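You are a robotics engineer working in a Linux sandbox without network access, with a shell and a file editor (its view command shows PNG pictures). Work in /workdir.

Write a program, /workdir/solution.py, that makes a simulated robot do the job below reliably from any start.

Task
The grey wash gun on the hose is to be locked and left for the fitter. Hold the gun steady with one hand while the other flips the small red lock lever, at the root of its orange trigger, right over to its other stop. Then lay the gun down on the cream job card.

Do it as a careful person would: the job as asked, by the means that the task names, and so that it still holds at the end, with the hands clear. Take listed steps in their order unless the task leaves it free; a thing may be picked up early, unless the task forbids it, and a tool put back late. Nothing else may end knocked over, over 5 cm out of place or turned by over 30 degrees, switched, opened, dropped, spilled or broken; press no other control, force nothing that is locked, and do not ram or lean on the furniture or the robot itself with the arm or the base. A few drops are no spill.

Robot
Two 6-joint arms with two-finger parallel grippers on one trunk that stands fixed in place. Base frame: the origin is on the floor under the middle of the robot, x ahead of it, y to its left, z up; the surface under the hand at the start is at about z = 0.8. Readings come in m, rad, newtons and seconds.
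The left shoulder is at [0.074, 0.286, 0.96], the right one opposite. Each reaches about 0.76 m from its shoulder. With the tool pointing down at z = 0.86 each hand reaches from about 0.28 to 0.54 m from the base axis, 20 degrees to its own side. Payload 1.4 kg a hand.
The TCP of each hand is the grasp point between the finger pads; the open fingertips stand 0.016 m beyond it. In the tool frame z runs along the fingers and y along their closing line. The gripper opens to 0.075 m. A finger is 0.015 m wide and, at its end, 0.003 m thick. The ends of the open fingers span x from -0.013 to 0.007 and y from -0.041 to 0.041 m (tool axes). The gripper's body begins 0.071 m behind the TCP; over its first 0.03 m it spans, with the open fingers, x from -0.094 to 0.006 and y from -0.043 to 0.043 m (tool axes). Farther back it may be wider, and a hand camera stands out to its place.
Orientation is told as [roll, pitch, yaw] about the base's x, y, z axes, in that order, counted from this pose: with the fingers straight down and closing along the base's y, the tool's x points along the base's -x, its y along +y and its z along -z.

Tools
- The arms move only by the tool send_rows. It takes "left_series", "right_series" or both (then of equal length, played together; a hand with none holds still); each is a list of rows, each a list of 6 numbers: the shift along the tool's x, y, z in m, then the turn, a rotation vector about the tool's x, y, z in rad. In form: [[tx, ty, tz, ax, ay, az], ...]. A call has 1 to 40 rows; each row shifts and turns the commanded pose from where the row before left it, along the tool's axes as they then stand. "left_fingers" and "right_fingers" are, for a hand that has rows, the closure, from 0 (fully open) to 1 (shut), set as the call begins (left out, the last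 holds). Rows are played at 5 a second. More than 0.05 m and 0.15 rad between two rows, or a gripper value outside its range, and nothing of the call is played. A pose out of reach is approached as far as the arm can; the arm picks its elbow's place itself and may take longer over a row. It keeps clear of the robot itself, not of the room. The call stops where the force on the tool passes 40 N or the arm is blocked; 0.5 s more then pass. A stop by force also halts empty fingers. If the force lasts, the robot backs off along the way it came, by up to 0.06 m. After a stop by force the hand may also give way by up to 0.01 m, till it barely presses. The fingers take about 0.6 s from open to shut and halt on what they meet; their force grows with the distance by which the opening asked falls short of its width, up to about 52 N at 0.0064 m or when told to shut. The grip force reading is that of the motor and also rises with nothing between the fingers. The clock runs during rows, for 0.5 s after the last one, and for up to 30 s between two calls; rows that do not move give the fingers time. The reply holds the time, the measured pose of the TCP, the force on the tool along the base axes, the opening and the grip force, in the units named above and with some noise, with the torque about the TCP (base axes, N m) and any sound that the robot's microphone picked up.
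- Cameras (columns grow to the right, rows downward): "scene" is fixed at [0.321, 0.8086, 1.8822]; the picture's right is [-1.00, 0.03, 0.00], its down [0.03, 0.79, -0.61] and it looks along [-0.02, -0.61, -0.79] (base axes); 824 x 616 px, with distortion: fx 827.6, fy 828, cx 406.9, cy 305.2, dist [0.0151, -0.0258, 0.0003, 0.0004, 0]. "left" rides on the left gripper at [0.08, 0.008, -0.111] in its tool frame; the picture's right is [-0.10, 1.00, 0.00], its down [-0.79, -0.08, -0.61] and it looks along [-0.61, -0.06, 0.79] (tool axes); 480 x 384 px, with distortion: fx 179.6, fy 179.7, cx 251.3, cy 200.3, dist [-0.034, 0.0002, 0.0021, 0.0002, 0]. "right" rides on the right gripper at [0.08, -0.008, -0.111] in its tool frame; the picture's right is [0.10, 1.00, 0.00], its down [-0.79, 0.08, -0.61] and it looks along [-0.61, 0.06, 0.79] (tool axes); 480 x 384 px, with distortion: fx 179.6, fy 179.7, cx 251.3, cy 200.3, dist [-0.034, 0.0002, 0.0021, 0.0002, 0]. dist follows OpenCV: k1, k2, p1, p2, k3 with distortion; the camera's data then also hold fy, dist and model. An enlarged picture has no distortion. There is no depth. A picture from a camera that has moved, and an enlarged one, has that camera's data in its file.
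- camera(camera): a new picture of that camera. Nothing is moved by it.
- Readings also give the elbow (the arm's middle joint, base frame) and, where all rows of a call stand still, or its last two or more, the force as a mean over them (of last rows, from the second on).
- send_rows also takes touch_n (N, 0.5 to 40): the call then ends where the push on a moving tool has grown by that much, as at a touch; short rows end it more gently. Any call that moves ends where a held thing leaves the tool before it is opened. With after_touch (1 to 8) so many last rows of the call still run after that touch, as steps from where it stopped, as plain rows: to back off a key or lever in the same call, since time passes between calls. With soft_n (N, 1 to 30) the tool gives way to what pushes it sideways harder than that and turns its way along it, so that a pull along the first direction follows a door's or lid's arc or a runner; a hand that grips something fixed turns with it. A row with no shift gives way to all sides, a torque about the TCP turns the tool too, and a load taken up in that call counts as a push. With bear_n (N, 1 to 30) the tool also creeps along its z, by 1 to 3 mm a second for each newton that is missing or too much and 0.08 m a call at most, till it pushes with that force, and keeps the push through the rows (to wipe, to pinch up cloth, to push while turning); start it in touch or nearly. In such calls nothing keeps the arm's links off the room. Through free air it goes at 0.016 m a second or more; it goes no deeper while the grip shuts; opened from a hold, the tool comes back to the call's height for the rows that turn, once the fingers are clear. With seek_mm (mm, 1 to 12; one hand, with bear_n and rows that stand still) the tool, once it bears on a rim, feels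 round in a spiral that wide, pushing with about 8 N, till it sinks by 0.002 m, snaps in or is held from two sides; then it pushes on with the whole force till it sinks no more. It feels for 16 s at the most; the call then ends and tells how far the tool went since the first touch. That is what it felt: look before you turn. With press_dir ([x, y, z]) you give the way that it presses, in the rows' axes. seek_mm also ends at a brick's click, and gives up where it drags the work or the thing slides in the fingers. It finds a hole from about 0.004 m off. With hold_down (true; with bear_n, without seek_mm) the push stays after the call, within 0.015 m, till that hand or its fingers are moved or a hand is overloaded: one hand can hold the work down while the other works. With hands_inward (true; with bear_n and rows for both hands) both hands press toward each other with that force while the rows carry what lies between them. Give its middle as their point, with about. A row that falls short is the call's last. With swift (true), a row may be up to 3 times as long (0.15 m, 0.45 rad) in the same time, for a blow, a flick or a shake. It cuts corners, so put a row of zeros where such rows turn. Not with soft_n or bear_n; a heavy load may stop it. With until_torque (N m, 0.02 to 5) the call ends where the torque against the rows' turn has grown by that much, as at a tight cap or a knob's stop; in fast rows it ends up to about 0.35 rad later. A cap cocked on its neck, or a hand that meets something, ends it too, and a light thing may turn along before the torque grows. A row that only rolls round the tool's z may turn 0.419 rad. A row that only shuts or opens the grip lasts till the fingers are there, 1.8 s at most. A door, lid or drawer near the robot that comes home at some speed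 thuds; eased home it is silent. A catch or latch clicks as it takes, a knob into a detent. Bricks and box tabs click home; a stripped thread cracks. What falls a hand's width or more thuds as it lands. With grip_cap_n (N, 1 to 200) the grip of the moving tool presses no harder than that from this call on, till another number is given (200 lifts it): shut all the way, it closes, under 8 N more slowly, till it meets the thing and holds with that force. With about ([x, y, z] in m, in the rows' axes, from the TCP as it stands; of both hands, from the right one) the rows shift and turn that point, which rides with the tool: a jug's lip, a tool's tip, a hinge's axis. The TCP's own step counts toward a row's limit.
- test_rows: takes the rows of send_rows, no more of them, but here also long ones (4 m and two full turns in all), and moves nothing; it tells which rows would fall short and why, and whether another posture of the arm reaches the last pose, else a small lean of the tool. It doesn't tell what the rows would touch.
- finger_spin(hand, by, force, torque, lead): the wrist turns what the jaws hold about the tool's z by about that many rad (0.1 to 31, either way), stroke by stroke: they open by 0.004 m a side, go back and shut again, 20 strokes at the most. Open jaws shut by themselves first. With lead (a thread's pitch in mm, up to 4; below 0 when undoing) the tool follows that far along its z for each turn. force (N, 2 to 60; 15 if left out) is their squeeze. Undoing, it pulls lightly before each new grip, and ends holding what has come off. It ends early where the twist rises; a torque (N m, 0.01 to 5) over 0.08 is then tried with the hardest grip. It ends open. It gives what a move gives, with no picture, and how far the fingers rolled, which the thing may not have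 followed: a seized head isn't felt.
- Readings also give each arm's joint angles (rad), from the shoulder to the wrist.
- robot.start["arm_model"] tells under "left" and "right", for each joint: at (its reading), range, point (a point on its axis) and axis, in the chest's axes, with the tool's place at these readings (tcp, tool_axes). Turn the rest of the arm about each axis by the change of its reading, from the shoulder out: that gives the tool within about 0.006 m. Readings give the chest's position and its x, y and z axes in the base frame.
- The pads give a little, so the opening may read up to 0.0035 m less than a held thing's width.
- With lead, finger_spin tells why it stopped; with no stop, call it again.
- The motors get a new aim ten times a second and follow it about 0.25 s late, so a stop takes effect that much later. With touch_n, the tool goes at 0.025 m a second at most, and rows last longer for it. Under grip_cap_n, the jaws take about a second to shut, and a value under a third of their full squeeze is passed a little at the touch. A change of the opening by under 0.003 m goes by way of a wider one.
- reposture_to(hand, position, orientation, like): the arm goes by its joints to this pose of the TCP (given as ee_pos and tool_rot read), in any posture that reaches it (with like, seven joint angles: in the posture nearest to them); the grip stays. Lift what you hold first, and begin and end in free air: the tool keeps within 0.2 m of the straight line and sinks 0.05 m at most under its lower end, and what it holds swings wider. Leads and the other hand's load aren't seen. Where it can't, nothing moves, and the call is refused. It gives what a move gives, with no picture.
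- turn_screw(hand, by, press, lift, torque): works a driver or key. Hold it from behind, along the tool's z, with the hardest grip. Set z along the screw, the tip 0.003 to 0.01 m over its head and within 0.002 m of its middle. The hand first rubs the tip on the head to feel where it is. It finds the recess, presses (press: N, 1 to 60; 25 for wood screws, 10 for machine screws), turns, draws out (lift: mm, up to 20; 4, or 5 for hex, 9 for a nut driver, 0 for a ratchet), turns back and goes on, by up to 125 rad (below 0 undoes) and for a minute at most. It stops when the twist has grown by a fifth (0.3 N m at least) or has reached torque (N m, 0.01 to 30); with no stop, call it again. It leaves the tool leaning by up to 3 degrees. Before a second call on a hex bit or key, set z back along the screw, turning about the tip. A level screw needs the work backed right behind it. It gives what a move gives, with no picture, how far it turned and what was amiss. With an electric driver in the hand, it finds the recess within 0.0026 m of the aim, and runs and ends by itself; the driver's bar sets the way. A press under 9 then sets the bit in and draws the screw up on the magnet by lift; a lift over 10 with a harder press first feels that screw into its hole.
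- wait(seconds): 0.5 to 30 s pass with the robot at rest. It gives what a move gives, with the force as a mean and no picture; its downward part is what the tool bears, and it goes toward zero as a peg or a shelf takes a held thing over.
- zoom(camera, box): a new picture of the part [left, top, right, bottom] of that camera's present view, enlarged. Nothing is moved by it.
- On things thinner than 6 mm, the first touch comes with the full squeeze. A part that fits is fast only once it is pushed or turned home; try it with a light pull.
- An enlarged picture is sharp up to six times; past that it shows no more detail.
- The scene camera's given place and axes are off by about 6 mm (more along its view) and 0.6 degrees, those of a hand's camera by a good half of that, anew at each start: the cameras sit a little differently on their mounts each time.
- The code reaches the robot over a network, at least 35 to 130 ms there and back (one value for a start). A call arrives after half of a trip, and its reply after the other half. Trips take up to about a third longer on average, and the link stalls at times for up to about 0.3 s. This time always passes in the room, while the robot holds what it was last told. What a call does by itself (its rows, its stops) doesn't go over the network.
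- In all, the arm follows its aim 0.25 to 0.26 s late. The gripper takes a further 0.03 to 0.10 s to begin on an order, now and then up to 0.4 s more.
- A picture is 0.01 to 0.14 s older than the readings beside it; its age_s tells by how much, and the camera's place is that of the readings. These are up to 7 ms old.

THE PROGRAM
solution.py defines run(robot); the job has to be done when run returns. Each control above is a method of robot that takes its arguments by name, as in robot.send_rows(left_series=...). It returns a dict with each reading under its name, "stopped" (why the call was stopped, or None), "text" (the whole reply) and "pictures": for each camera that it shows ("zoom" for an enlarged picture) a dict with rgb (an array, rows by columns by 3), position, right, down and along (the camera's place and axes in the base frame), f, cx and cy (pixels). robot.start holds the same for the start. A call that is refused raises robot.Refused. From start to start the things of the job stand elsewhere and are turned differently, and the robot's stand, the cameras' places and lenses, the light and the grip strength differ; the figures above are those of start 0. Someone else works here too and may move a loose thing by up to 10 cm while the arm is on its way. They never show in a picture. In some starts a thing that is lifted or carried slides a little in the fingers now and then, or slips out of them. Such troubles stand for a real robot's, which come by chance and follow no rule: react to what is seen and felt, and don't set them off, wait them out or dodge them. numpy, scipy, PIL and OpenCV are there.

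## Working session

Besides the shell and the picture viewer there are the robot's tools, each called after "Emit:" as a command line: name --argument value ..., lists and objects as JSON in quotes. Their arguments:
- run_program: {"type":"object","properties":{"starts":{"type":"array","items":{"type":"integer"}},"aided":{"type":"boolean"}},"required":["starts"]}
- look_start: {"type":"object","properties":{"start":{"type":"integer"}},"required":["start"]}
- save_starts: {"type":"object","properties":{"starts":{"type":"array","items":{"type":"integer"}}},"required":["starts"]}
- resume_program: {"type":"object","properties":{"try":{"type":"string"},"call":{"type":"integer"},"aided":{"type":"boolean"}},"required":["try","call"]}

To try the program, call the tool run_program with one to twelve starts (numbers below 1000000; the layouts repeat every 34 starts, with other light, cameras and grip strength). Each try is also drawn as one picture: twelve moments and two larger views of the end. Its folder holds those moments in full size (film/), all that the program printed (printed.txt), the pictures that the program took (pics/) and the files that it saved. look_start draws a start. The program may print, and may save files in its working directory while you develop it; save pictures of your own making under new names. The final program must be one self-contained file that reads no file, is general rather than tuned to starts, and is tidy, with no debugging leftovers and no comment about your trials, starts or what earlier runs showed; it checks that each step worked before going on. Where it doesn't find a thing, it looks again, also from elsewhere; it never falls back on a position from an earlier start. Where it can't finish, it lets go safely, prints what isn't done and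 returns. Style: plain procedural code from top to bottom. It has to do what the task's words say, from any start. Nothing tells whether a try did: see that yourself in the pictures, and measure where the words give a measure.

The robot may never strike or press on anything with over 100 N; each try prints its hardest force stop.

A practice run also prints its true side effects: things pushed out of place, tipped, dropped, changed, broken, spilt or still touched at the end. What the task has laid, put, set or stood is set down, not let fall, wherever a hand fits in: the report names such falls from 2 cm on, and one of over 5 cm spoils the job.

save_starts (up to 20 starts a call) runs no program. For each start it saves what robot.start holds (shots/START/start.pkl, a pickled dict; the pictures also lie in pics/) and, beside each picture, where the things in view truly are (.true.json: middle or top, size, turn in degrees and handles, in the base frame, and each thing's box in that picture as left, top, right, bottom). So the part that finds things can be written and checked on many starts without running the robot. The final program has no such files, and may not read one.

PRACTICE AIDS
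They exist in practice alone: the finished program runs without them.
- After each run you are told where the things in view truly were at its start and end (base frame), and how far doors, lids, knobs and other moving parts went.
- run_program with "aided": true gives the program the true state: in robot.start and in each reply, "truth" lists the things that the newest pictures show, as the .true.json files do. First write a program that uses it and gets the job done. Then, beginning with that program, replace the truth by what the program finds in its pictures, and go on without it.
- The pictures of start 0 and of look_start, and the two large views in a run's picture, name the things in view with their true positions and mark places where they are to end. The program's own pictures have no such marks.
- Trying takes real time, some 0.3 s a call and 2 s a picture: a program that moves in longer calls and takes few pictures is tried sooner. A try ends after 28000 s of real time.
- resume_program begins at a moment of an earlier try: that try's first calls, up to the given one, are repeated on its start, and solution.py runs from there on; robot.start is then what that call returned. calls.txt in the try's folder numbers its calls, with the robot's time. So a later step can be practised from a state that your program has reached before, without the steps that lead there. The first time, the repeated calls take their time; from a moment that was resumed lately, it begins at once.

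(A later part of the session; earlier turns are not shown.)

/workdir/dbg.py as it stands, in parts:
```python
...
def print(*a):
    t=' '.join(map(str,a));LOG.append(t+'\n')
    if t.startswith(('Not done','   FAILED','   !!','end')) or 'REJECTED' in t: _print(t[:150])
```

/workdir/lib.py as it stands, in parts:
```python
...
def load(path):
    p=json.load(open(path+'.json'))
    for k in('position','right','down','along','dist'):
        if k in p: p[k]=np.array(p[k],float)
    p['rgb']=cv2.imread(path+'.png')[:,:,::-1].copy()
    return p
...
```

```bash
cd /workdir; cat > lg.py <<'EOF'
import sys,re
t=open(sys.argv[1]+'/log.txt').read()
t=re.sub(r'\n\s+T ',' T',t)
t=re.sub(r'(lev|tri|tai|bac|sle)(\d\.\d\d)/\d+ ',lambda m:m[2][1:]+' ' if m[2][0]=='0' else '1. ',t)
t=re.sub(r' card \[[^\]]*\] \S+','',t) if len(sys.argv)<3 else t
t=re.sub(r' trig -?0.0','',t);t=re.sub(r' +',' ',t).replace('[ ','[').replace(' ]',']')
print(t)
EOF
python3 lg.py runs/011_start15 | head -150
```

```text
0.0 > find_gun
 look1 scene [459.4 -161.8 810.6] [-0.5 -0.2 0.1 -0.] .84 .87 .71 .65 .65 T[449. -169. 812.] ax [0.01, 0.01] lock 0.0 yaw -0 foot 0.798
0.0 > find_card
 card 0.88 [513.8 21.3] T [449. -169. 812.] ax [0.01, 0.01] lock 0.0 yaw -0 foot 0.798
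0.0 > let_go left
0.0 > go_to_rest left
4.0 > go_to_rest right
5.4 > find_gun
 look2 scene [459.5 -161.8 810.6] [-0.5 -0.2 0.1 -0.] .84 .87 .72 .64 .64 T[449. -169. 812.] ax [0.01, 0.01] lock 0.0 yaw -0 foot 0.798
 unreachable left_series left hand would fall short: row 9, 10, 11 (row 9: the arm can't take that pose from this posture; short by 0.043 m and 0.0 rad; no clear posture reaches the last pose from here; it does with the tool 
5.4 > take right
5.4 > hover right
 look3 right [438.4 -173.4 816.6] [-3.4 2.3 3.1 -0.] .94 .91 .68 .87 .87 tip [59.1 20.9 69.1] att [-13. 4. -27.] T[449. -169. 812.] ax [0.01, 0.01] lock 0.0 yaw -0 foot 0.798
10.1 > close_in right
12.6 glide right [497.9 -147.7 834.2] err [2. 0.8 -1.3] F [2.2, 0.8, 2.1] w 0.0601 
 look4 right [439.9 -172.4 816.6] [-2.6 2. 3.3 -0.] .89 .88 .67 .89 .84 tip [51.8 22.2 24.] att [-10. -1. -25.] T[449. -169. 812.] ax [0.01, 0.01] lock 0.0 yaw -0 foot 0.798
14.2 glide right [497.3 -149.4 834.9] err [-1.3 0.6 -3.6] F [2.0, 1.7, -0.6] w 0.0601 
 look5 right [440.4 -173.7 816.6] [-2.3 2.3 3.3 -0.] .74 .86 .76 .88 .83 tip [47.2 22. 22.4] att [-10. -1. -25.] T[449. -169. 812.] ax [0.01, 0.01] lock 0.0 yaw -0 foot 0.798
15.4 glide right [497.8 -150.8 834.9] err [-1.8 1.6 0.5] F [-0.4, -0.7, -2.6] w 0.0601 
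 look6 right [440.8 -174.3 816.8] [-2.4 2. 2.9 -0.] .66 .89 .68 .88 .84 tip [46.8 22.1 26.1] att [-9. 0. -24.] T[449. -169. 812.] ax [0.01, 0.01] lock 0.0 yaw -0 foot 0.798
16.7 glide right [498.4 -151.3 835.3] err [1.9 0.4 1.3] F [0.9, 1.0, -0.1] w 0.0601 
 look7 right [440.6 -174.4 816.5] [-2.6 2. 2.8 -0.] .82 .89 .68 .88 .84 tip [50.9 20.3 27.6] att [-10. 0. -25.] T[449. -169. 812.] ax [0.01, 0.01] lock 0.0 yaw -0 foot 0.798
18.6 glide right [498.3 -150. 818.] err [0.6 -0.2 2.6] F [-2.1, -1.5, 1.8] w 0.0601 
 look8 right [440.3 -172.8 816.1] [-2.3 2.1 3.2 -0.] .59 .87 .73 .92 .81 tip [50.6 20. 11.9] att [-10. -0. -25.] T[449. -169. 812.] ax [0.01, 0.01] lock 0.0 yaw -0 foot 0.798
20.4 glide right [497.2 -147.6 802.6] err [1.1 0.6 1.] F [0.8, 0.1, 2.3] w 0.0601 
 look9 right [440.3 -171.2 816.2] [-2.1 2.5 3.6 -0.] .61 .95 .88 .90 .77 tip [51. 21.8 -4.7] att [-11. -0. -25.] T[449. -169. 812.] ax [0.01, 0.01] lock 0.0 yaw -0 foot 0.798
20.4 > set_fingers right
 width 0.0467
 look10 right [438.8 -167.9 816.7] [-3.6 2.9 1.2 0.] .62 .92 .84 .72 .78 tip [51.2 20.2 -6.1] att [-8. 1. -26.] T[447. -166. 812.] ax [0.01, 0.03] lock 0.0 yaw -2 foot 0.797
22.4 > carry right
24.8 glide right [498. -147.7 824.] err [-7.3 -1.2 -13.4] F [1.0, -0.8, -5.4] w 0.0467 
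 look11 right [432.4 -169.2 827.5] [-4. 4.8 1.1 0.] .62 .91 .81 .71 .88 tip [50.9 20.5 -6.1] att [-8. 1. -25.] T[440. -168. 821.] ax [0.05, 0.03] lock 0.0 yaw -2 foot 0.8
26.5 glide right [490.7 -148.9 824.] err [-0.5 -0.3 -0.5] F [-0.1, -1.2, -5.4] w 0.0467 
 look12 right [431.9 -169.3 840.5] [-4.1 5.1 1. 0.] .62 .90 .85 .70 .89 tip [50.9 20.3 -5.9] att [-8. 2. -26.] T[440. -168. 834.] ax [0.05, 0.03] lock 0.0 yaw -2 foot 0.813
29.4 glide right [397.9 -119.6 824.] err [12.9 7.7 6.1] F [8.7, 2.8, -3.7] w 0.0467 
 look13 right [351.7 -133.1 844.1] [-2.9 2.7 1.9 -0.] .60 .89 .83 .77 .91 tip [51.3 20.1 -5.8] att [-8. 1. -26.] T[360. -130. 839.] ax [0.0, 0.01] lock 0.0 yaw -1 foot 0.826
29.4 > let_go right
29.4 > set_down right
32.1 glide right [410.8 -111.9 799.7] err [0.8 1.2 3.7] F [-0.1, -1.5, -0.2] w 0.0467 
33.1 glide right [411.6 -110.7 799.7] err [0.7 -0.9 2.9] F [2.5, 0.7, 2.9] w 0.0467 
33.1 > set_fingers right
 width 0.0569
36.9 glide right [410.5 -113.7 870.] err [-3.6 -3. -3.8] F [-0.3, 0.0, -1.4] w 0.0569 
36.9 > let_go left
36.9 > go_to_rest left
36.9 > go_to_rest right
39.3 > find_gun
 look14 scene [372.6 -135.4 810.1] [-0.6 -0.4 12.6 0.] .80 .84 .78 .61 .67 T[361. -143. 812.] ax [0.0, 0.01] lock 0.0 yaw 12 foot 0.798
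 unreachable left_series left hand would fall short: row 8, 9 (row 8: the arm can't take that pose from this posture; short by 0.015 m and 0.0 rad; another posture of the arm reaches the last pose)
39.3 > take right
39.3 > hover right
 look15 right [351.8 -149.9 816.7] [-3.5 1.8 15.7 0.] .92 .87 .82 .85 .85 tip [59.3 17.6 68.6] att [-13. 3. -27.] T[361. -143. 812.] ax [0.0, 0.01] lock 0.0 yaw 12 foot 0.798
43.2 > close_in right
45.7 glide right [404.6 -112.3 834.4] err [2.9 0.1 1.6] F [-0.3, -0.7, 1.4] w 0.0598 
 look16 right [352.9 -148.8 816.2] [-3. 1.9 15.9 0.] .91 .86 .80 .89 .88 tip [52.6 20.2 27.9] att [-10. -1. -25.] T[361. -143. 812.] ax [0.0, 0.01] lock 0.0 yaw 12 foot 0.798
47.3 glide right [404.2 -113.6 834.1] err [-0.9 0. -2.5] F [3.4, 2.5, -0.5] w 0.0598 
 look17 right [354.1 -149.8 816.6] [-2.7 1.7 15.6 0.] .74 .84 .85 .88 .87 tip [47.6 21.7 22.7] att [-9. -0. -25.] T[361. -143. 812.] ax [0.0, 0.01] lock 0.0 yaw 12 foot 0.798
49.0 glide right [404.8 -113.5 817.9] err [0.6 1.9 2.1] F [1.6, 0.6, 2.1] w 0.0598 
 look18 right [353.9 -149.2 816.2] [-2.5 1.8 15.6 0.] .62 .83 .84 .90 .83 tip [50.4 22.9 11.5] att [-10. 0. -25.] T[361. -143. 812.] ax [0.0, 0.01] lock 0.0 yaw 12 foot 0.798
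50.7 glide right [404. -112.1 802.6] err [1.1 -0.7 -0.1] F [-0.1, -0.7, 0.7] w 0.0598 
 look19 right [354.4 -149.1 816.] [-2.4 2.1 15.8 0.] .65 .94 .91 .92 .81 tip [50.3 22.3 -5.7] att [-10. -0. -26.] T[361. -143. 812.] ax [0.0, 0.01] lock 0.0 yaw 12 foot 0.798
50.7 > set_fingers right
 width 0.0476
 look20 right [353.5 -146.2 816.] [-2.8 2. 14.7 0.] .61 .89 .85 .86 .80 tip [49.7 19.9 -6.] att [-9. 0. -25.] T[361. -140. 812.] ax [0.0, 0.02] lock 0.0 yaw 11 foot 0.798
52.7 > carry right
54.8 glide right [405.1 -113.3 824.2] err [-4.6 -1.6 -8.6] F [1.8, 0.4, -6.8] w 0.0476 
 look21 right [348.9 -147.8 830.7] [-3.8 3.3 14.1 -0.] .62 .90 .82 .83 .91 tip [49.9 20.5 -5.6] att [-9. 1. -26.] T[356. -142. 825.] ax [0.03, 0.03] lock 0.0 yaw 11 foot 0.807
56.3 glide right [400.4 -114.9 824.2] err [-0.3 -0.3 -0.9] F [-1.8, -1.6, -6.2] w 0.0476 
 look22 right [349.1 -148.3 838.9] [-3.8 3.5 14. -0.] .62 .90 .84 .80 .88 tip [49.5 20.9 -5.7] att [-9. 1. -26.] T[356. -142. 833.] ax [0.03, 0.03] lock 0.0 yaw 11 foot 0.814
58.0 glide right [396.6 -119. 824.2] err [9.7 8.2 6.1] F [0.4, -1.5, -2.6] w 0.0476 
 look23 right [349.3 -132.1 843.5] [-1.7 2.7 1.8 -0.] .60 .88 .83 .70 .90 tip [49.2 20.4 -5.5] att [-9. 1. -26.] T[358. -129. 839.] ax [0.0, -0.02] lock 0.0 yaw -1 foot 0.825
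58.0 > let_go right
58.0 > set_down right
60.4 glide right [406.3 -110.7 799.8] err [1.9 1.4 4.7] F [1.8, 0.6, 0.9] w 0.0476 
61.4 glide right [408.2 -109.3 799.8] err [0.5 0.2 3.3] F [1.7, 1.1, 3.3] w 0.0472 
61.4 > set_fingers right
 width 0.0573
65.0 glide right [406.8 -111.1 870.] err [-2.3 -1.7 -5.5] F [-0.8, -0.5, -2.5] w 0.0573 
65.0 > let_go left
65.0 > go_to_rest left
65.0 > go_to_rest right
67.4 > find_gun
 look24 scene [369.6 -132.8 809.9] [-0.4 -0.3 13. 0.] .81 .84 .79 .57 .67 T[359. -140. 812.] ax [0.01, 0.01] lock 0.0 yaw 13 foot 0.798
 unreachable left_series left hand would fall short: row 8 (row 8: the arm can't take that pose from this posture; short by 0.011 m and 0.0 rad; another posture of the arm reaches the last pose)
67.4 > take right
67.4 > hover right
 look25 right [349. -147.6 816.9] [-3.3 2. 16.2 0.] .92 .85 .81 .85 .84 tip [61.6 17.6 69.3] att [-13. 3. -27.] T[359. -140. 812.] ax [0.01, 0.01] lock 0.0 yaw 13 foot 0.798
71.2 > close_in right
73.8 glide right [401.8 -109.8 834.4] err [2.9 0.4 0.9] F [0.1, -0.3, 2.2] w 0.0603 
 look26 right [350.3 -146.4 816.2] [-2.9 1.8 16.3 0.] .91 .86 .78 .88 .88 tip [52.7 20.4 27.] att [-10. -0. -25.] T[359. -140. 812.] ax [0.01, 0.01] lock 0.0 yaw 13 foot 0.798
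75.2 glide right [401.3 -111. 834.2] err [-0.5 -0.6 -1.5] F [3.2, 2.6, -0.3] w 0.0603 
 look27 right [350.7 -146.7 816.7] [-2.6 1.8 16.1 0.] .80 .85 .80 .88 .88 tip [48.2 20. 23.7] att [-10. -1. -25.] T[359. -140. 812.] ax [0.01, 0.01] lock 0.0 yaw 13 foot 0.798
77.1 glide right [401.2 -110.1 818.] err [0.2 0.7 -0.] F [0.0, -0.1, 2.1] w 0.0603 
 look28 right [351.2 -146.9 815.8] [-2.4 1.9 16.2 0.] .65 .85 .84 .94 .83 tip [49.5 22.6 9.9] att [-10. 0. -25.] T[359. -140. 812.] ax [0.01, 0.01] lock 0.0 yaw 13 foot 0.798
78.8 glide right [400.9 -109.5 802.1] err [0.2 0.8 1.3] F [2.5, 0.1, 3.0] w 0.0603 
 look29 right [351.1 -145.5 816.1] [-2.3 2. 16.5 0.] .62 .94 .85 .92 .77 tip [49.9 22.3 -5.] att [-10. -0. -25.] T[359. -140. 812.] ax [0.01, 0.01] lock 0.0 yaw 13 foot 0.798
78.8 > set_fingers right
 width 0.0473
 look30 right [350.5 -142.7 816.] [-2.8 1.9 15.6 -0.] .66 .90 .87 .86 .80 tip [49.5 20.2 -5.1] att [-9. 0. -25.] T[358. -137. 812.] ax [0.0, 0.01] lock 0.0 yaw 12 foot 0.798
80.8 > carry right
 !! ['stopped in row 6 (right hand): the held thing left the tool; the commanded pose is now the measured one']
84.0 glide right [401.3 -108.8 825.1] err [1.2 0.1 -0.6] F [-0.3, 0.2, 0.4] w 0.0002 STOPPED
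 FAILED carry
84.0 > let_go right
85.6 glide right [402.5 -108.7 870.] err [-0.3 0.1 -1.7] F [-0.4, -1.4, -2.8] w 0.0002 
85.6 > let_go left
85.6 > go_to_rest left
85.6 > go_to_rest right
88.0 > find_gun
 look31 scene [364.4 -133. 809.9] [-0.4 -0.3 13.9 0.] .81 .84 .77 .59 .67 T[353. -140. 812.] ax [0.01, 0.01] lock 0.0 yaw 13 foot 0.798
 unreachable left_series left hand would fall short: row 8 (row 8: the arm can't take that pose from this posture; short by 0.009 m and 0.0 rad; another posture of the arm reaches the last pose)
88.0 > take right
88.0 > hover right
 look32 right [344.4 -148.1 817.2] [-3.4 1.8 17. 0.] .92 .88 .77 .87 .84 tip [61.1 19.5 69.9] att [-13. 3. -27.] T[353. -140. 812.] ax [0.01, 0.01] lock 0.0 yaw 13 foot 0.798
91.8 > close_in right
94.4 glide right [396.6 -109.5 834.7] err [2.4 1.2 0.] F [0.2, 0.1, 2.3] w 0.0595 
 look33 right [345.3 -146.9 816.4] [-2.7 1.7 17. 0.] .91 .86 .72 .88 .89 tip [52.9 21.4 26.2] att [-10. -0. -25.] T[353. -140. 812.] ax [0.01, 0.01] lock 0.0 yaw 13 foot 0.798
95.9 glide right [395.7 -110.9 834.6] err [-1.1 0.6 -2.7] F [3.7, 3.1, -1.4] w 0.0595 
 look34 right [345.8 -147.6 816.7] [-2.6 1.9 16.9 0.] .62 .85 .83 .89 .87 tip [47.8 21.7 22.9] att [-10. -0. -25.] T[353. -140. 812.] ax [0.01, 0.01] lock 0.0 yaw 13 foot 0.798
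97.6 glide right [395.8 -110.3 818.] err [0.3 1.2 3.] F [0.0, 2.0, 1.4] w 0.0595 
 look35 right [345.8 -147.4 816.2] [-2.5 1.9 17.1 0.] .62 .83 .89 .90 .86 tip [50.1 22.5 12.4] att [-10. -0. -25.] T[353. -140. 812.] ax [0.01, 0.01] lock 0.0 yaw 13 foot 0.798
99.5 glide right [395. -109.2 802.5] err [-0.3 -0.1 -1.] F [2.2, 3.3, 1.2] w 0.0595 
 look36 right [346.5 -146.9 816.] [-2.2 2.1 17.2 0.] .62 .92 .88 .95 .78 tip [48.8 22.9 -6.9] att [-10. -0. -25.] T[353. -140. 812.] ax [0.01, 0.01] lock 0.0 yaw 13 foot 0.798
99.5 > set_fingers right
 width 0.0484
 look37 right [346.1 -143.6 815.8] [-2.6 2.2 16.7 0.] .64 .93 .90 .88 .79 tip [48.2 20.1 -6.5] att [-10. 0. -25.] T[353. -138. 812.] ax [0.0, 0.01] lock 0.0 yaw 14 foot 0.798
101.5 > carry right
103.6 glide right [394.8 -109.2 823.4] err [-4.5 -2.1 -8.2] F [-3.9, -1.7, -4.1] w 0.0483 
 look38 right [342.3 -145.6 831.2] [-3.1 3.1 16.7 0.] .62 .88 .84 .89 .90 tip [47.7 20.3 -7.1] att [-9. 0. -25.] T[348. -139. 826.] ax [0.02, 0.02] lock 0.0 yaw 13 foot 0.809
105.1 glide right [390.2 -111.3 823.4] err [-0.7 -0.5 -0.] F [-0.3, 0.9, -5.5] w 0.0483 
 look39 right [341.3 -146.1 839.1] [-3.4 3.3 16.5 -0.] .62 .88 .85 .80 .86 tip [48. 20.3 -6.5] att [-9. 0. -25.] T[348. -140. 834.] ax [0.02, 0.02] lock 0.0 yaw 14 foot 0.816
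106.8 glide right [395.2 -119.6 823.4] err [9.4 9.2 5.2] F [-3.5, -2.9, -2.5] w 0.048 
 look40 right [349.1 -132. 842.3] [-2.1 2.1 2.7 0.] .60 .88 .87 .70 .88 tip [48. 20.1 -6.4] att [-10. 1. -25.] T[357. -127. 838.] ax [-0.01, -0.01] lock 0.0 yaw -0 foot 0.825
106.8 > let_go right
106.8 > set_down right
109.0 glide right [404.6 -110.3 799.1] err [1. 0.1 4.3] F [0.9, 1.8, 1.5] w 0.048 
110.0 glide right [405.6 -110.2 799.1] err [0.8 0. 3.2] F [2.4, 1.9, 4.3] w 0.0479 
110.0 > set_fingers right
 width 0.0579
113.8 glide right [406.2 -112.3 870.] err [-2.8 -3.7 -5.] F [1.0, 1.2, -3.5] w 0.0579 
113.8 > let_go left
113.8 > go_to_rest left
113.8 > go_to_rest right
116.2 > find_gun
 look41 scene [369.2 -132.9 810.] [-0.4 -0.3 13.1 0.] .79 .84 .77 .57 .67 T[358. -140. 812.] ax [0.01, 0.01] lock 0.0 yaw 13 foot 0.798
 unreachable left_series left hand would fall short: row 8 (row 8: the arm can't take that pose from this posture; short by 0.012 m and 0.0 rad; another posture of the arm reaches the last pose)
116.2 > take right
116.2 > hover right
 look42 right [348.4 -147.8 816.9] [-3.4 2. 16.2 0.] .92 .89 .84 .85 .85 tip [62.2 18.9 67.2] att [-13. 3. -27.] T[358. -140. 812.] ax [0.01, 0.01] lock 0.0 yaw 13 foot 0.798
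119.9 > close_in right
```

View /workdir/runs/011_start15/film.png

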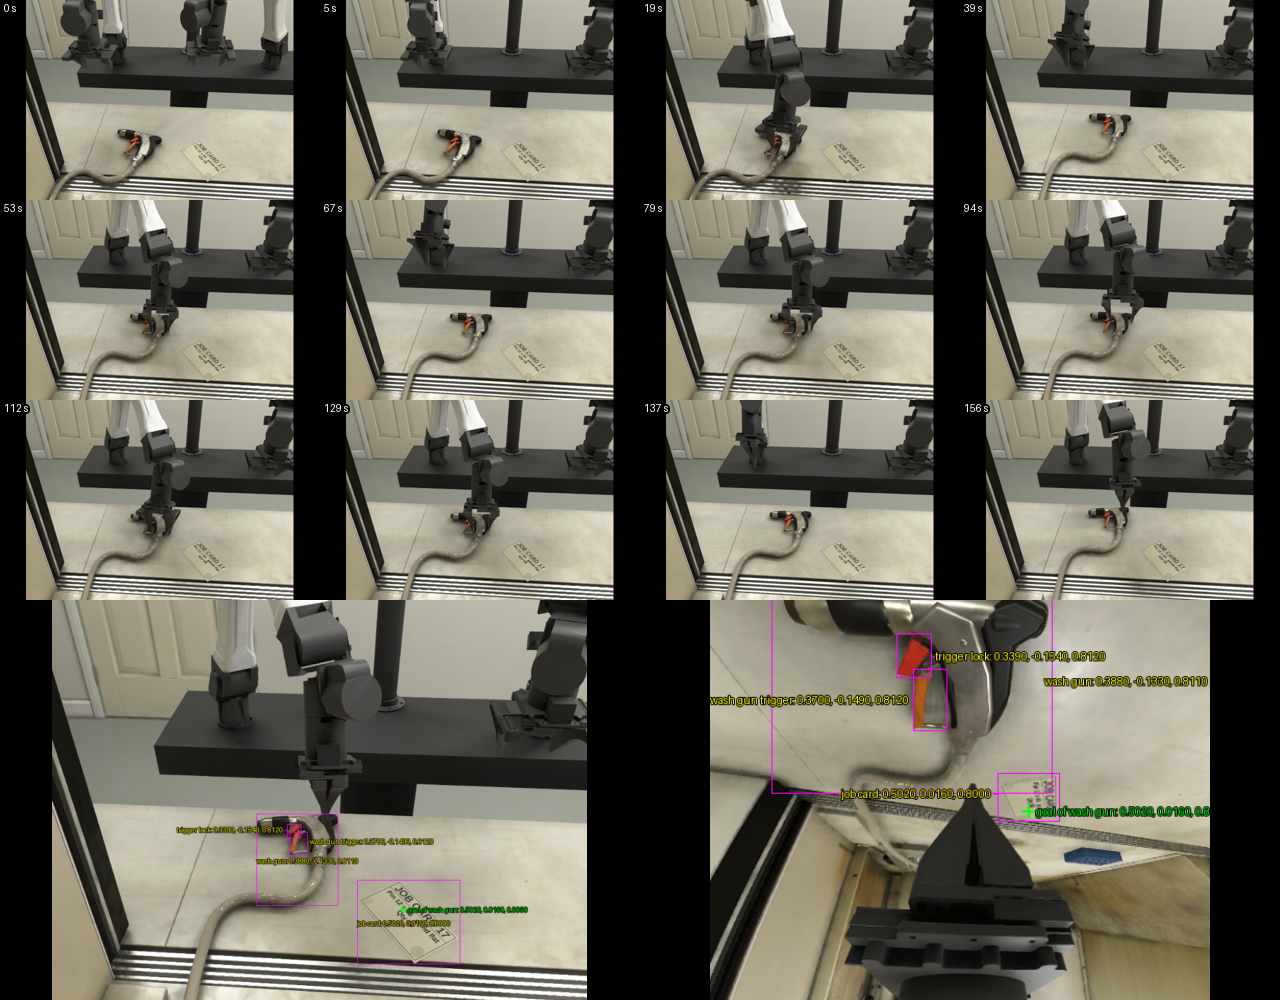

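```bash
cd /workdir; python3 lg.py runs/011_start15 | tail -n +150; grep -n -B3 -A3 "held thing" runs/011_start15/calls.txt | cut -c1-250; python3 - <<'EOF'
import json
for s in range(34):
    T={t['name']:t for t in json.load(open(f'shots/{s}/pics/000_scene.true.json'))['things']}
    for c in('left','right'):
        for t in json.load(open(f'shots/{s}/pics/000_{c}.true.json'))['things']: T.setdefault(t['name'],t)
    print(s,T['trigger lock']['pivot'][:2],T['job card']['centre'][:2],T['job card']['yaw'])
EOF
```

```text
119.9 > close_in right
122.4 glide right [401.1 -110. 834.3] err [1.4 -1.1 3.3] F [-0.2, -0.9, 2.8] w 0.0598 
 look43 right [349.8 -146.8 815.8] [-2.9 1.9 16.3 0.] .89 .86 .77 .88 .86 tip [50.6 19.6 29.8] att [-10. -1. -25.] T[358. -140. 812.] ax [0.01, 0.01] lock 0.0 yaw 13 foot 0.798
124.2 glide right [400.5 -109.7 816.8] err [0.2 0.7 0.] F [1.2, 1.4, 2.0] w 0.0598 
 look44 right [350.8 -147.3 816.2] [-2.4 1.9 16.2 0.] .62 .82 .84 .92 .84 tip [49.6 23.6 8.4] att [-10. -0. -25.] T[358. -140. 812.] ax [0.01, 0.01] lock 0.0 yaw 13 foot 0.798
125.6 glide right [400.7 -111.3 817.4] err [-0.3 1.9 -2.3] F [3.3, 1.9, -1.0] w 0.0598 
 look45 right [351.1 -147.3 816.5] [-2.4 2. 16.1 0.] .63 .85 .89 .95 .83 tip [49. 23.4 6.5] att [-10. -0. -25.] T[358. -140. 812.] ax [0.01, 0.01] lock 0.0 yaw 13 foot 0.798
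127.3 glide right [400.6 -110. 802.7] err [-0.3 -0.3 1.8] F [-0.3, -0.6, 2.8] w 0.0598 
 look46 right [351.1 -146.7 816.] [-2.4 2. 16.2 0.] .63 .91 .86 .92 .79 tip [48.9 22.3 -3.8] att [-10. 0. -25.] T[358. -140. 812.] ax [0.01, 0.01] lock 0.0 yaw 13 foot 0.798
127.3 > set_fingers right
 width 0.0479
 look47 right [351. -145. 815.9] [-2.7 2.1 15.6 -0.] .66 .91 .90 .86 .80 tip [48.3 20.2 -4.1] att [-10. 0. -26.] T[358. -139. 812.] ax [0.0, 0.01] lock 0.0 yaw 13 foot 0.798
129.3 > carry right
131.9 glide right [400.5 -111.3 825.9] err [2.7 1.2 0.9] F [-3.2, -2.7, -1.9] w 0.0 
 FAILED carry
131.9 > let_go right
 !! ['stopped in row 2 (right hand): the held thing left the tool; the commanded pose is now the measured one']
132.7 glide right [403.2 -110.1 870.] err [-0.2 0.8 -42.8] F [1.0, 1.4, 0.2] w 0.0 STOPPED
134.3 glide right [403. -109.2 870.] err [-0.8 -0.3 -1.7] F [0.8, -1.1, -3.8] w 0.0 
134.3 > let_go left
134.3 > go_to_rest left
134.3 > go_to_rest right
136.7 > find_gun
 look48 scene [358.1 -134.4 810.1] [-0.4 -0.4 17.1 0.] .80 .82 .78 .56 .66 T[347. -142. 812.] ax [0.0, 0.01] lock 0.0 yaw 17 foot 0.798
 unreachable left_series left hand would fall short: row 8 (row 8: the arm can't take that pose from this posture; short by 0.006 m and 0.0 rad; another posture of the arm reaches the last pose)
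136.7 > take right
136.7 > hover right
 look49 right [338.3 -149.6 817.] [-3.5 1.5 20.3 -0.] .92 .89 .82 .88 .82 tip [61.8 20.3 70.3] att [-13. 3. -27.] T[347. -142. 812.] ax [0.0, 0.01] lock 0.0 yaw 17 foot 0.798
140.5 > close_in right
143.0 glide right [387.9 -107.9 834.6] err [2.5 -1.1 1.8] F [-0.3, -1.6, -0.5] w 0.0604 
 look50 right [338.9 -148.8 816.6] [-2.9 1.6 20.4 0.] .91 .86 .80 .88 .88 tip [52.2 19.5 27.6] att [-10. -1. -26.] T[347. -142. 812.] ax [0.0, 0.01] lock 0.0 yaw 17 foot 0.798
144.2 glide right [387.3 -109.8 834.8] err [0.5 1.2 -0.9] F [1.9, 2.1, 0.3] w 0.0604 
 look51 right [339.7 -150. 816.5] [-2.7 1.6 20.1 0.] .86 .85 .82 .88 .87 tip [49.6 22.3 25.2] att [-10. -0. -25.] T[347. -142. 812.] ax [0.0, 0.01] lock 0.0 yaw 17 foot 0.798
145.5 glide right [388.1 -111.2 834.7] err [-0.5 -0.2 -0.7] F [3.4, 3.1, -0.7] w 0.0604 
 look52 right [339.5 -149.9 816.5] [-2.6 1.7 20.1 0.] .58 .85 .82 .88 .88 tip [48.6 19.7 25.1] att [-10. -0. -25.] T[347. -142. 812.] ax [0.0, 0.01] lock 0.0 yaw 17 foot 0.798
147.4 glide right [387.4 -109.8 817.8] err [0.8 0.2 0.7] F [-0.4, 0.3, 2.9] w 0.0604 
 look53 right [339.3 -148.6 815.8] [-2.3 1.8 20.5 0.] .62 .82 .84 .93 .86 tip [50.3 20.1 10.4] att [-11. -0. -25.] T[347. -142. 812.] ax [0.0, 0.01] lock 0.0 yaw 17 foot 0.798
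149.1 glide right [386. -107.7 802.2] err [0.6 -0.1 1.1] F [0.9, 0.3, 2.2] w 0.0604 
 look54 right [339.3 -147.5 815.8] [-2.3 2. 20.7 0.] .62 .92 .90 .95 .80 tip [49.8 21.5 -4.9] att [-10. -0. -25.] T[347. -142. 812.] ax [0.0, 0.01] lock 0.0 yaw 17 foot 0.798
149.1 > set_fingers right
 width 0.0472
 look55 right [338.9 -145.7 815.6] [-2.6 2. 20.1 -0.] .64 .90 .90 .87 .80 tip [49.7 20.3 -4.9] att [-9. 0. -26.] T[346. -140. 812.] ax [0.0, 0.01] lock 0.0 yaw 17 foot 0.798
151.2 > carry right
153.7 glide right [386.9 -107.6 824.9] err [3.8 3.6 1.8] F [1.5, -1.3, -0.9] w 0.0 
 FAILED carry
153.7 > let_go right
 !! ['stopped in row 1 (right hand): the held thing left the tool; the commanded pose is now the measured one']
154.5 glide right [390.7 -104. 870.] err [0.2 -0.5 -43.4] F [0.0, 0.1, -1.3] w 0.0 STOPPED
156.1 glide right [390.9 -104.5 870.] err [-0.9 -1.2 -1.9] F [-0.8, -0.7, -3.9] w 0.0 
Not done: the wash gun could not be gripped
156.1 > let_go right
156.1 > let_go left
end 156.1

0 [0.399, -0.169] [0.381, 0.298] -29.0
1 [0.499, -0.119] [0.483, 0.361] 100.0
2 [0.449, -0.119] [0.505, 0.274] 18.0
3 [0.449, -0.119] [0.45, 0.095] -153.0
4 [0.449, -0.119] [0.414, 0.137] -141.0
5 [0.399, -0.069] [0.464, 0.201] 91.0
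6 [0.449, -0.119] [0.488, 0.093] 29.0
7 [0.449, -0.169] [0.481, 0.179] -73.0
8 [0.449, -0.119] [0.385, 0.273] -167.0
9 [0.399, -0.119] [0.453, 0.138] 25.0
10 [0.449, -0.169] [0.482, 0.222] 73.0
11 [0.449, -0.119] [0.454, 0.051] 46.0
12 [0.449, -0.069] [0.491, 0.353] 178.0
13 [0.399, -0.119] [0.393, 0.121] 77.0
14 [0.399, -0.069] [0.471, 0.339] -69.0
15 [0.449, -0.169] [0.502, 0.016] 35.0
16 [0.449, -0.119] [0.416, 0.19] -10.0
17 [0.449, -0.069] [0.417, 0.156] 152.0
18 [0.399, -0.069] [0.386, 0.2] 134.0
19 [0.399, -0.119] [0.359, 0.196] 161.0
20 [0.399, -0.169] [0.404, 0.164] -95.0
21 [0.449, -0.069] [0.404, 0.234] -139.0
22 [0.499, -0.119] [0.547, 0.149] -84.0
23 [0.449, -0.119] [0.431, 0.226] -167.0
24 [0.499, -0.119] [0.525, 0.271] -17.0
25 [0.449, -0.169] [0.46, 0.202] -124.0
26 [0.449, -0.119] [0.5, 0.153] -92.0
27 [0.399, -0.119] [0.323, 0.288] -117.0
28 [0.399, -0.069] [0.459, 0.203] -142.0
29 [0.399, -0.169] [0.468, 0.017] 81.0
30 [0.399, -0.119] [0.36, 0.339] -44.0
31 [0.449, -0.169] [0.395, 0.025] 89.0
32 [0.449, -0.119] [0.384, 0.081] 146.0
33 [0.449, -0.069] [0.461, 0.164] -167.0
```

```bash
cd /workdir; python3 lg.py runs/011_start1 | cut -c1-190
```

```text
0.0 > find_gun
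 look1 scene [501.7 -113.7 825.6] [-2.3 0.2 0. -0.] .74 .88 .40 .50 .80 T[499. -119. 812.] ax [0.01, 0.01] lock 0.0 yaw -0 foot 0.798
0.0 > find_card
 card 0.85 [486.2 368.8] T [499. -119. 812.] ax [0.01, 0.01] lock 0.0 yaw -0 foot 0.798
0.0 > let_go left
0.0 > go_to_rest left
4.1 > go_to_rest right
6.5 > find_gun
 look2 scene [501.8 -113.4 826.] [-2.3 0.2 0. 0.] .76 .87 .40 .50 .80 T[499. -119. 812.] ax [0.01, 0.01] lock 0.0 yaw -0 foot 0.798
 unreachable left_series left hand would fall short: row 9, 10, 11, 12 (row 9: the arm can't take that pose from this posture; short by 0.044 m and 0.0 rad; no clear posture reaches the last
6.5 > take right
6.5 > hover right
 look3 right [493.6 -117.8 822.2] [-4.7 -1.5 5.3 -0.] .81 .90 .76 .88 .91 tip [44.5 -1.5 53.6] att [-15. 4. -22.] T[499. -119. 812.] ax [0.01, 0.01] lock 0.0 yaw -0 foot 0.798
10.3 > close_in right
12.7 glide right [545.4 -92.1 841.5] err [3.1 1.3 -0.5] F [-8.6, -5.5, 0.5] w 0.0598 
 look4 right [493.9 -115.7 823.6] [-4.5 -1.6 5.2 -0.] .62 .86 .65 .88 .84 tip [50.7 21.4 25.3] att [-10. 0. -25.] T[499. -119. 812.] ax [0.01, 0.01] lock 0.0 yaw -0 foot 0.798
14.6 glide right [546.8 -91. 824.7] err [1.7 -0. 0.3] F [-0.4, -0.3, 0.6] w 0.0598 
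 look5 right [493.2 -114.3 823.4] [-4.1 -1.3 5.3 -0.] .67 .84 .75 .90 .81 tip [51. 21. 9.5] att [-10. -0. -25.] T[499. -119. 812.] ax [0.01, 0.01] lock 0.0 yaw -0 foot 0.798
16.5 glide right [546.4 -89.5 809.5] err [0.5 1.3 2.9] F [-0.4, -0.9, 1.4] w 0.0598 
 look6 right [492.8 -112.7 823.4] [-4.3 -0.9 5.1 -0.] .67 .96 .84 .93 .74 tip [49.6 23.3 -2.5] att [-10. 0. -26.] T[499. -119. 812.] ax [0.01, 0.01] lock 0.0 yaw -0 foot 0.798
17.8 glide right [546.3 -88.8 809.] err [0.1 0. -0.3] F [-7.1, -3.4, -0.5] w 0.0598 
 look7 right [493.7 -114.3 823.4] [-3.9 -0.7 5.3 -0.] .66 .92 .88 .91 .75 tip [48.5 24.5 -6.3] att [-10. -0. -25.] T[499. -119. 812.] ax [0.01, 0.01] lock 0.0 yaw -0 foot 0.798
17.8 > set_fingers right
 width 0.0484
 look8 right [493.1 -108.8 823.2] [-4.6 -1.1 4.1 -0.] .77 .90 .84 .78 .73 tip [47.8 20.1 -6.4] att [-9. 0. -25.] T[499. -115. 812.] ax [0.0, 0.01] lock 0.0 yaw -1 foot 0.798
20.1 > carry right
22.2 glide right [546.1 -88.9 830.7] err [-7.2 -3.6 -17.] F [-1.2, -0.8, -5.4] w 0.0479 
 look9 right [486.3 -112.3 830.3] [-5.6 0.6 4.2 -0.] .64 .91 .84 .69 .88 tip [47.9 20.3 -6.4] att [-9. 0. -24.] T[491. -118. 817.] ax [0.04, 0.03] lock 0.0 yaw -1 foot 0.797
24.0 glide right [538.9 -92.5 830.7] err [-0.6 0.7 -3.5] F [-0.1, -0.6, -5.5] w 0.0479 
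 look10 right [486.2 -111.9 844.1] [-5.5 1.1 4.2 -0.] .64 .90 .85 .67 .92 tip [47.6 20.5 -6.5] att [-9. 0. -25.] T[491. -117. 831.] ax [0.04, 0.03] lock 0.0 yaw -1 foot 0.81
27.3 glide right [424.7 -53.7 830.7] err [16.5 13.9 11.3] F [7.9, 5.0, -1.9] w 0.0477 
 look11 right [387.6 -59.7 854.7] [-4.5 -2.2 3.7 0.] .64 .89 .84 .72 .94 tip [48.1 20.3 -5.6] att [-10. 1. -24.] T[394. -66. 842.] ax [-0.02, 0.02] lock 0.0 yaw -1 foot 0.828
27.3 > let_go right
27.3 > set_down right
30.2 glide right [441.1 -39.8 807.5] err [1.8 0.9 4.8] F [0.7, -2.0, 0.1] w 0.0477 
31.2 glide right [442.9 -38.9 807.5] err [0.3 -0.2 4.6] F [2.7, 0.4, 2.7] w 0.0477 
31.2 > set_fingers right
 width 0.0579
34.9 glide right [441.5 -40.8 870.] err [-6.6 -5.1 -9.2] F [-2.1, -1.5, -2.3] w 0.058 
34.9 > let_go left
34.9 > go_to_rest left
34.9 > go_to_rest right
38.0 > find_gun
 look12 scene [390.7 -75.9 827.6] [-2.2 -1.2 18.3 0.] .86 .81 .64 .55 .80 T[388. -85. 812.] ax [0.0, 0.01] lock 0.0 yaw 18 foot 0.798
38.0 > go_to_rest right
42.9 > take left
42.9 > hover left
 look13 left [393.9 -80. 809.8] [-1.9 0.9 17. 0.] .80 .86 .89 .90 .91 tip [42.1 12.4 66.5] att [-9. 1. -26.] T[388. -85. 812.] ax [0.0, 0.01] lock 0.0 yaw 18 foot 0.798
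45.8 > close_in left
48.4 glide left [428.9 -46.6 837.5] err [0.2 -0.8 2.9] F [2.2, -4.4, 1.2] w 0.0602 
 look14 left [396.2 -79. 809.4] [-1.1 0.5 17.4 0.] .91 .85 .93 .87 .89 tip [47.7 19.5 28.8] att [-10. -1. -25.] T[388. -85. 812.] ax [0.0, 0.01] lock 0.0 yaw 18 foot 0.798
50.2 glide left [429.8 -45.3 820.6] err [1.7 -0.1 5.3] F [0.1, -0.8, 1.3] w 0.0602 
 look15 left [396.3 -79.2 809.] [-0.9 0.5 17.5 0.] .77 .90 .90 .89 .83 tip [50.9 21.2 14.7] att [-10. -1. -26.] T[388. -85. 812.] ax [0.0, 0.01] lock 0.0 yaw 18 foot 0.798
51.6 glide left [429.6 -45.8 820.2] err [-0.3 -0.6 -1.4] F [0.6, -0.1, -1.0] w 0.0602 
 look16 left [394.6 -80.9 809.3] [-0.8 0.6 17.2 0.] .67 .95 .90 .90 .81 tip [50.6 22.4 7.1] att [-10. 0. -25.] T[388. -85. 812.] ax [0.0, 0.01] lock 0.0 yaw 18 foot 0.798
53.2 glide left [427.7 -46.6 805.6] err [0.6 -1.2 -0.] F [4.3, -4.4, 0.2] w 0.0602 
 look17 left [394.4 -81.2 809.1] [-0.7 1. 17.3 0.] .65 1. .90 .92 .76 tip [49.7 21.7 -5.5] att [-10. 0. -26.] T[388. -85. 812.] ax [0.0, 0.01] lock 0.0 yaw 18 foot 0.798
53.2 > set_fingers left
 width 0.0476
 look18 left [394.9 -79. 809.1] [-0.8 0.6 17.1 -0.] .65 1. .94 .93 .78 tip [49. 20. -6.5] att [-10. 0. -25.] T[388. -83. 812.] ax [0.0, 0.01] lock 0.0 yaw 17 foot 0.798
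55.4 > carry left
57.8 glide left [428.8 -47.6 826.9] err [-5.6 6.3 -14.6] F [1.2, -1.5, -5.0] w 0.0476 
 look19 left [389.5 -73. 816.6] [1. 2.1 16.9 -0.] .68 1. .91 .95 .87 tip [48.9 20.3 -6.6] att [-10. 0. -25.] T[383. -77. 818.] ax [0.03, -0.02] lock 0.0 yaw 17 foot 0.8
59.7 glide left [423.2 -41.3 826.9] err [-1.1 0.9 -0.2] F [0.2, 0.1, -4.7] w 0.0476 
 look20 left [388.5 -72.2 831.] [1. 2.2 16.9 -0.] .64 1. .93 .95 .94 tip [49. 20.5 -6.7] att [-9. 0. -25.] T[382. -76. 832.] ax [0.03, -0.02] lock 0.0 yaw 17 foot 0.814
61.5 glide left [412.6 -49.3 826.9] err [15.9 2.2 3.7] F [5.0, -2.0, -2.8] w 0.0476 
 look21 left [388.1 -70.5 833.5] [0.9 -0.5 3.6 -0.] .68 .99 .92 .97 .94 tip [49.2 20.6 -6.6] att [-9. 0. -25.] T[382. -72. 835.] ax [-0.03, -0.02] lock 0.0 yaw 5 foot 0.82
61.5 > set_down left
64.1 glide left [428.6 -47.2 803.3] err [-6.6 -3.3 6.2] F [2.7, -1.7, -0.3] w 0.0476 
65.4 glide left [421.9 -50.5 803.3] err [-2.3 -0.5 3.1] F [2.2, -1.2, 2.0] w 0.0476 
66.4 glide left [419.6 -51. 803.3] err [0.2 -0.2 2.6] F [1.2, 0.1, 1.6] w 0.0477 
 look22 left [378.6 -72.7 809.7] [0.6 1. 1.2 -0.] .64 1. .91 .91 .78 tip [49.2 20.5 -6.3] att [-9. 0. -26.] T[372. -74. 812.] ax [0.0, -0.01] lock 0.0 yaw 2 foot 0.799
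66.4 > push_lever
66.4 > hover right
 look23 right [364.2 -74.5 816.7] [-2.4 -3.8 6.5 0.] .96 .90 .83 .54 .83 tip [-13. -74.9 63.] att [-87. 24. 31.] T[372. -74. 812.] ax [0.01, -0.01] lock 0.0 yaw 2 foot 0.798
69.0 > close_in right
71.6 glide right [363. -121.7 835.9] err [0.9 -0.4 0.4] F [-0.4, -0.5, 2.2] w 0.0001 
 look24 right [362.8 -71.7 817.7] [-2.2 -4.3 6.2 0.] .99 .90 .91 .66 .87 tip [-5.8 -53.4 26.1] att [-80. 28. 27.] T[372. -74. 812.] ax [0.01, -0.01] lock 0.0 yaw 1 foot 0.798
73.6 glide right [370.2 -109.3 819.2] err [-1.3 0.1 -1.2] F [0.2, -1.5, 2.3] w 0.0001 
 look25 right [362. -70.4 818.] [-2.3 -4.2 6.1 0.] .94 .91 .92 .68 .86 tip [0. -41.6 7.5] att [-80. 28. 27.] T[372. -74. 812.] ax [0.01, -0.01] lock 0.0 yaw 1 foot 0.798
75.4 glide right [375.4 -99.9 806.5] err [-1.9 -1.1 -0.6] F [-5.1, -2.0, 2.8] w 0.0001 
 look26 right [362.2 -69.7 818.2] [-2.3 -4.2 6. 0.] .91 .91 .92 .68 .85 tip [4.4 -33.9 -4.8] att [-80. 28. 27.] T[372. -74. 812.] ax [0.01, -0.01] lock 0.0 yaw 1 foot 0.798
77.4 glide right [377.3 -92.6 806.7] err [1.6 -0.5 -1.1] F [-3.1, -3.2, 1.8] w 0.0001 
 look27 right [362.6 -69.9 818.6] [-2.1 -4.3 6. 0.7] .78 .88 .92 .70 .91 tip [10.1 -26.3 -5.5] att [-79. 28. 27.] T[372. -74. 812.] ax [0.01, -0.01] lock 0.9 yaw 1 foot 0.798
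79.0 glide right [380.2 -87.6 807.1] err [-1.2 -2. -0.9] F [-2.1, -0.9, 0.2] w 0.0001 
 look28 right [363.1 -69.7 819.2] [-2. -4.4 6. 7.7] .74 .90 .94 .69 .92 tip [10.2 -23. -5.3] att [-80. 27. 27.] T[372. -74. 812.] ax [0.01, -0.01] lock 8.8 yaw 1 foot 0.798
80.8 glide right [381.7 -83.3 807.5] err [-0.9 -0.7 -1.6] F [-3.0, -3.1, 1.9] w 0.0001 
 look29 right [364. -69.4 818.6] [-1.6 -4.7 6.2 24.7] .64 .90 .93 .69 .95 tip [11.6 -18.1 -4.8] att [-80. 27. 27.] T[372. -75. 812.] ax [0.01, -0.01] lock 27.3 yaw 2 foot 0.798
82.4 glide right [382.9 -81.2 806.7] err [-1.9 -2. -1.6] F [-1.8, -3.2, 2.7] w 0.0001 
 look30 right [364. -69.4 819.1] [-1.6 -4.7 6.2 27.7] .66 .86 .94 .70 .95 tip [11.8 -17.2 -6.1] att [-80. 27. 27.] T[372. -75. 812.] ax [0.01, -0.01] lock 30.0 yaw 2 foot 0.798
84.0 glide right [383. -81.2 807.2] err [-1.7 -1.8 -1.9] F [-1.2, -3.8, 1.3] w 0.0001 
 look31 right [364. -69.2 819.2] [-1.6 -4.8 6.1 27.5] .68 .88 .94 .69 .95 tip [12. -17.2 -6.] att [-80. 27. 27.] T[372. -74. 812.] ax [0.01, -0.01] lock 30.0 yaw 1 foot 0.798
87.4 glide right [367.4 -120.3 838.4] err [4.2 5.4 5.2] F [4.0, 2.6, -3.1] w 0.0001 
 look32 right [365.9 -74.7 817.6] [-2.5 -4.3 5.5 26.6] .72 .96 .92 .67 .87 tip [0.4 -44.7 33.1] att [-80. 31. 29.] T[373. -75. 812.] ax [0.01, -0.01] lock 30.0 yaw 2 foot 0.798
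87.4 > go_to_rest right
89.2 glide right [371.5 -115. 870.] err [0.2 -0.9 -1.5] F [0.8, 0.8, -3.2] w 0.0001 
91.5 > carry left
93.5 glide left [420.5 -52. 827.3] err [-2.9 3.4 -14.2] F [2.6, -0.9, -5.0] w 0.0477 
 look33 left [375.8 -69.9 817.7] [1.3 2.1 1. 30.] .26 .86 .93 .88 .91 tip [49.7 20.3 -6.4] att [-9. 0. -26.] T[369. -71. 819.] ax [0.03, -0.03] lock 30.0 yaw 1 foot 0.8
95.3 glide left [417.6 -48.6 827.3] err [-1.6 0. -0.6] F [3.7, -3.7, -4.6] w 0.0477 
 look34 left [374.3 -70. 831.7] [1.5 2.3 0.8 30.] .24 .86 .93 .89 .95 tip [49.6 20.7 -6.7] att [-9. 0. -26.] T[367. -71. 833.] ax [0.03, -0.03] lock 30.0 yaw 1 foot 0.813
102.2 glide left [482.3 274.6 827.3] err [-2.4 -8.2 -5.6] F [-6.0, -0.7, -2.4] w 0.0477 
 look35 left [437.8 247.5 827.9] [0.2 3.4 -1.9 30.] .29 .86 .94 .93 .94 tip [49.2 20.2 -6.6] att [-9. 0. -26.] T[430. 246. 832.] ax [0.05, -0.01] lock 30.0 yaw -3 foot 0.812
 card 0.83 [486.2 368.8] T [430. 246. 832.] ax [0.05, -0.01] lock 30.0 yaw -3 foot 0.812
 card 0.51 [211.3 246.2] T [430. 246. 832.] ax [0.05, -0.01] lock 30.0 yaw -2 foot 0.812
102.2 > carry left
107.7 glide left [481.8 389. 825.] err [1.4 -6.8 5.4] F [-2.5, -1.7, -2.9] w 0.0477 
 look36 left [441.4 361.6 835.9] [-0.8 2.2 0.1 30.] .30 .87 .94 .89 .94 tip [49.5 20.5 -6.5] att [-9. 0. -26.] T[434. 360. 839.] ax [0.03, 0.0] lock 30.0 yaw -0 foot 0.823
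107.7 > set_down left
110.1 glide left [483.2 382.2 800.6] err [2.8 1.8 3.1] F [-3.5, -1.2, 0.3] w 0.0474 
111.2 glide left [486. 384. 800.6] err [0.2 0.1 2.9] F [-2.4, -1.4, 2.7] w 0.0474 
111.2 > let_go left
111.2 > set_down left
112.5 glide left [486.2 384.1 800.6] err [0.3 0.2 2.7] F [-1.8, -2.1, 2.7] w 0.0474 
112.5 > set_fingers left
 width 0.0575
117.1 glide left [487.1 383.3 870.] err [5.2 4.5 -1.4] F [-1.1, -1.0, -3.1] w 0.0575 
117.1 > go_to_rest left
120.4 > find_gun
 look37 scene [447.5 376.1 828.8] [-1.4 -0.3 -8. 30.] .24 .80 .53 .67 .75 T[439. 362. 812.] ax [0.0, 0.0] lock 30.0 yaw -8 foot 0.799
end 120.4
```

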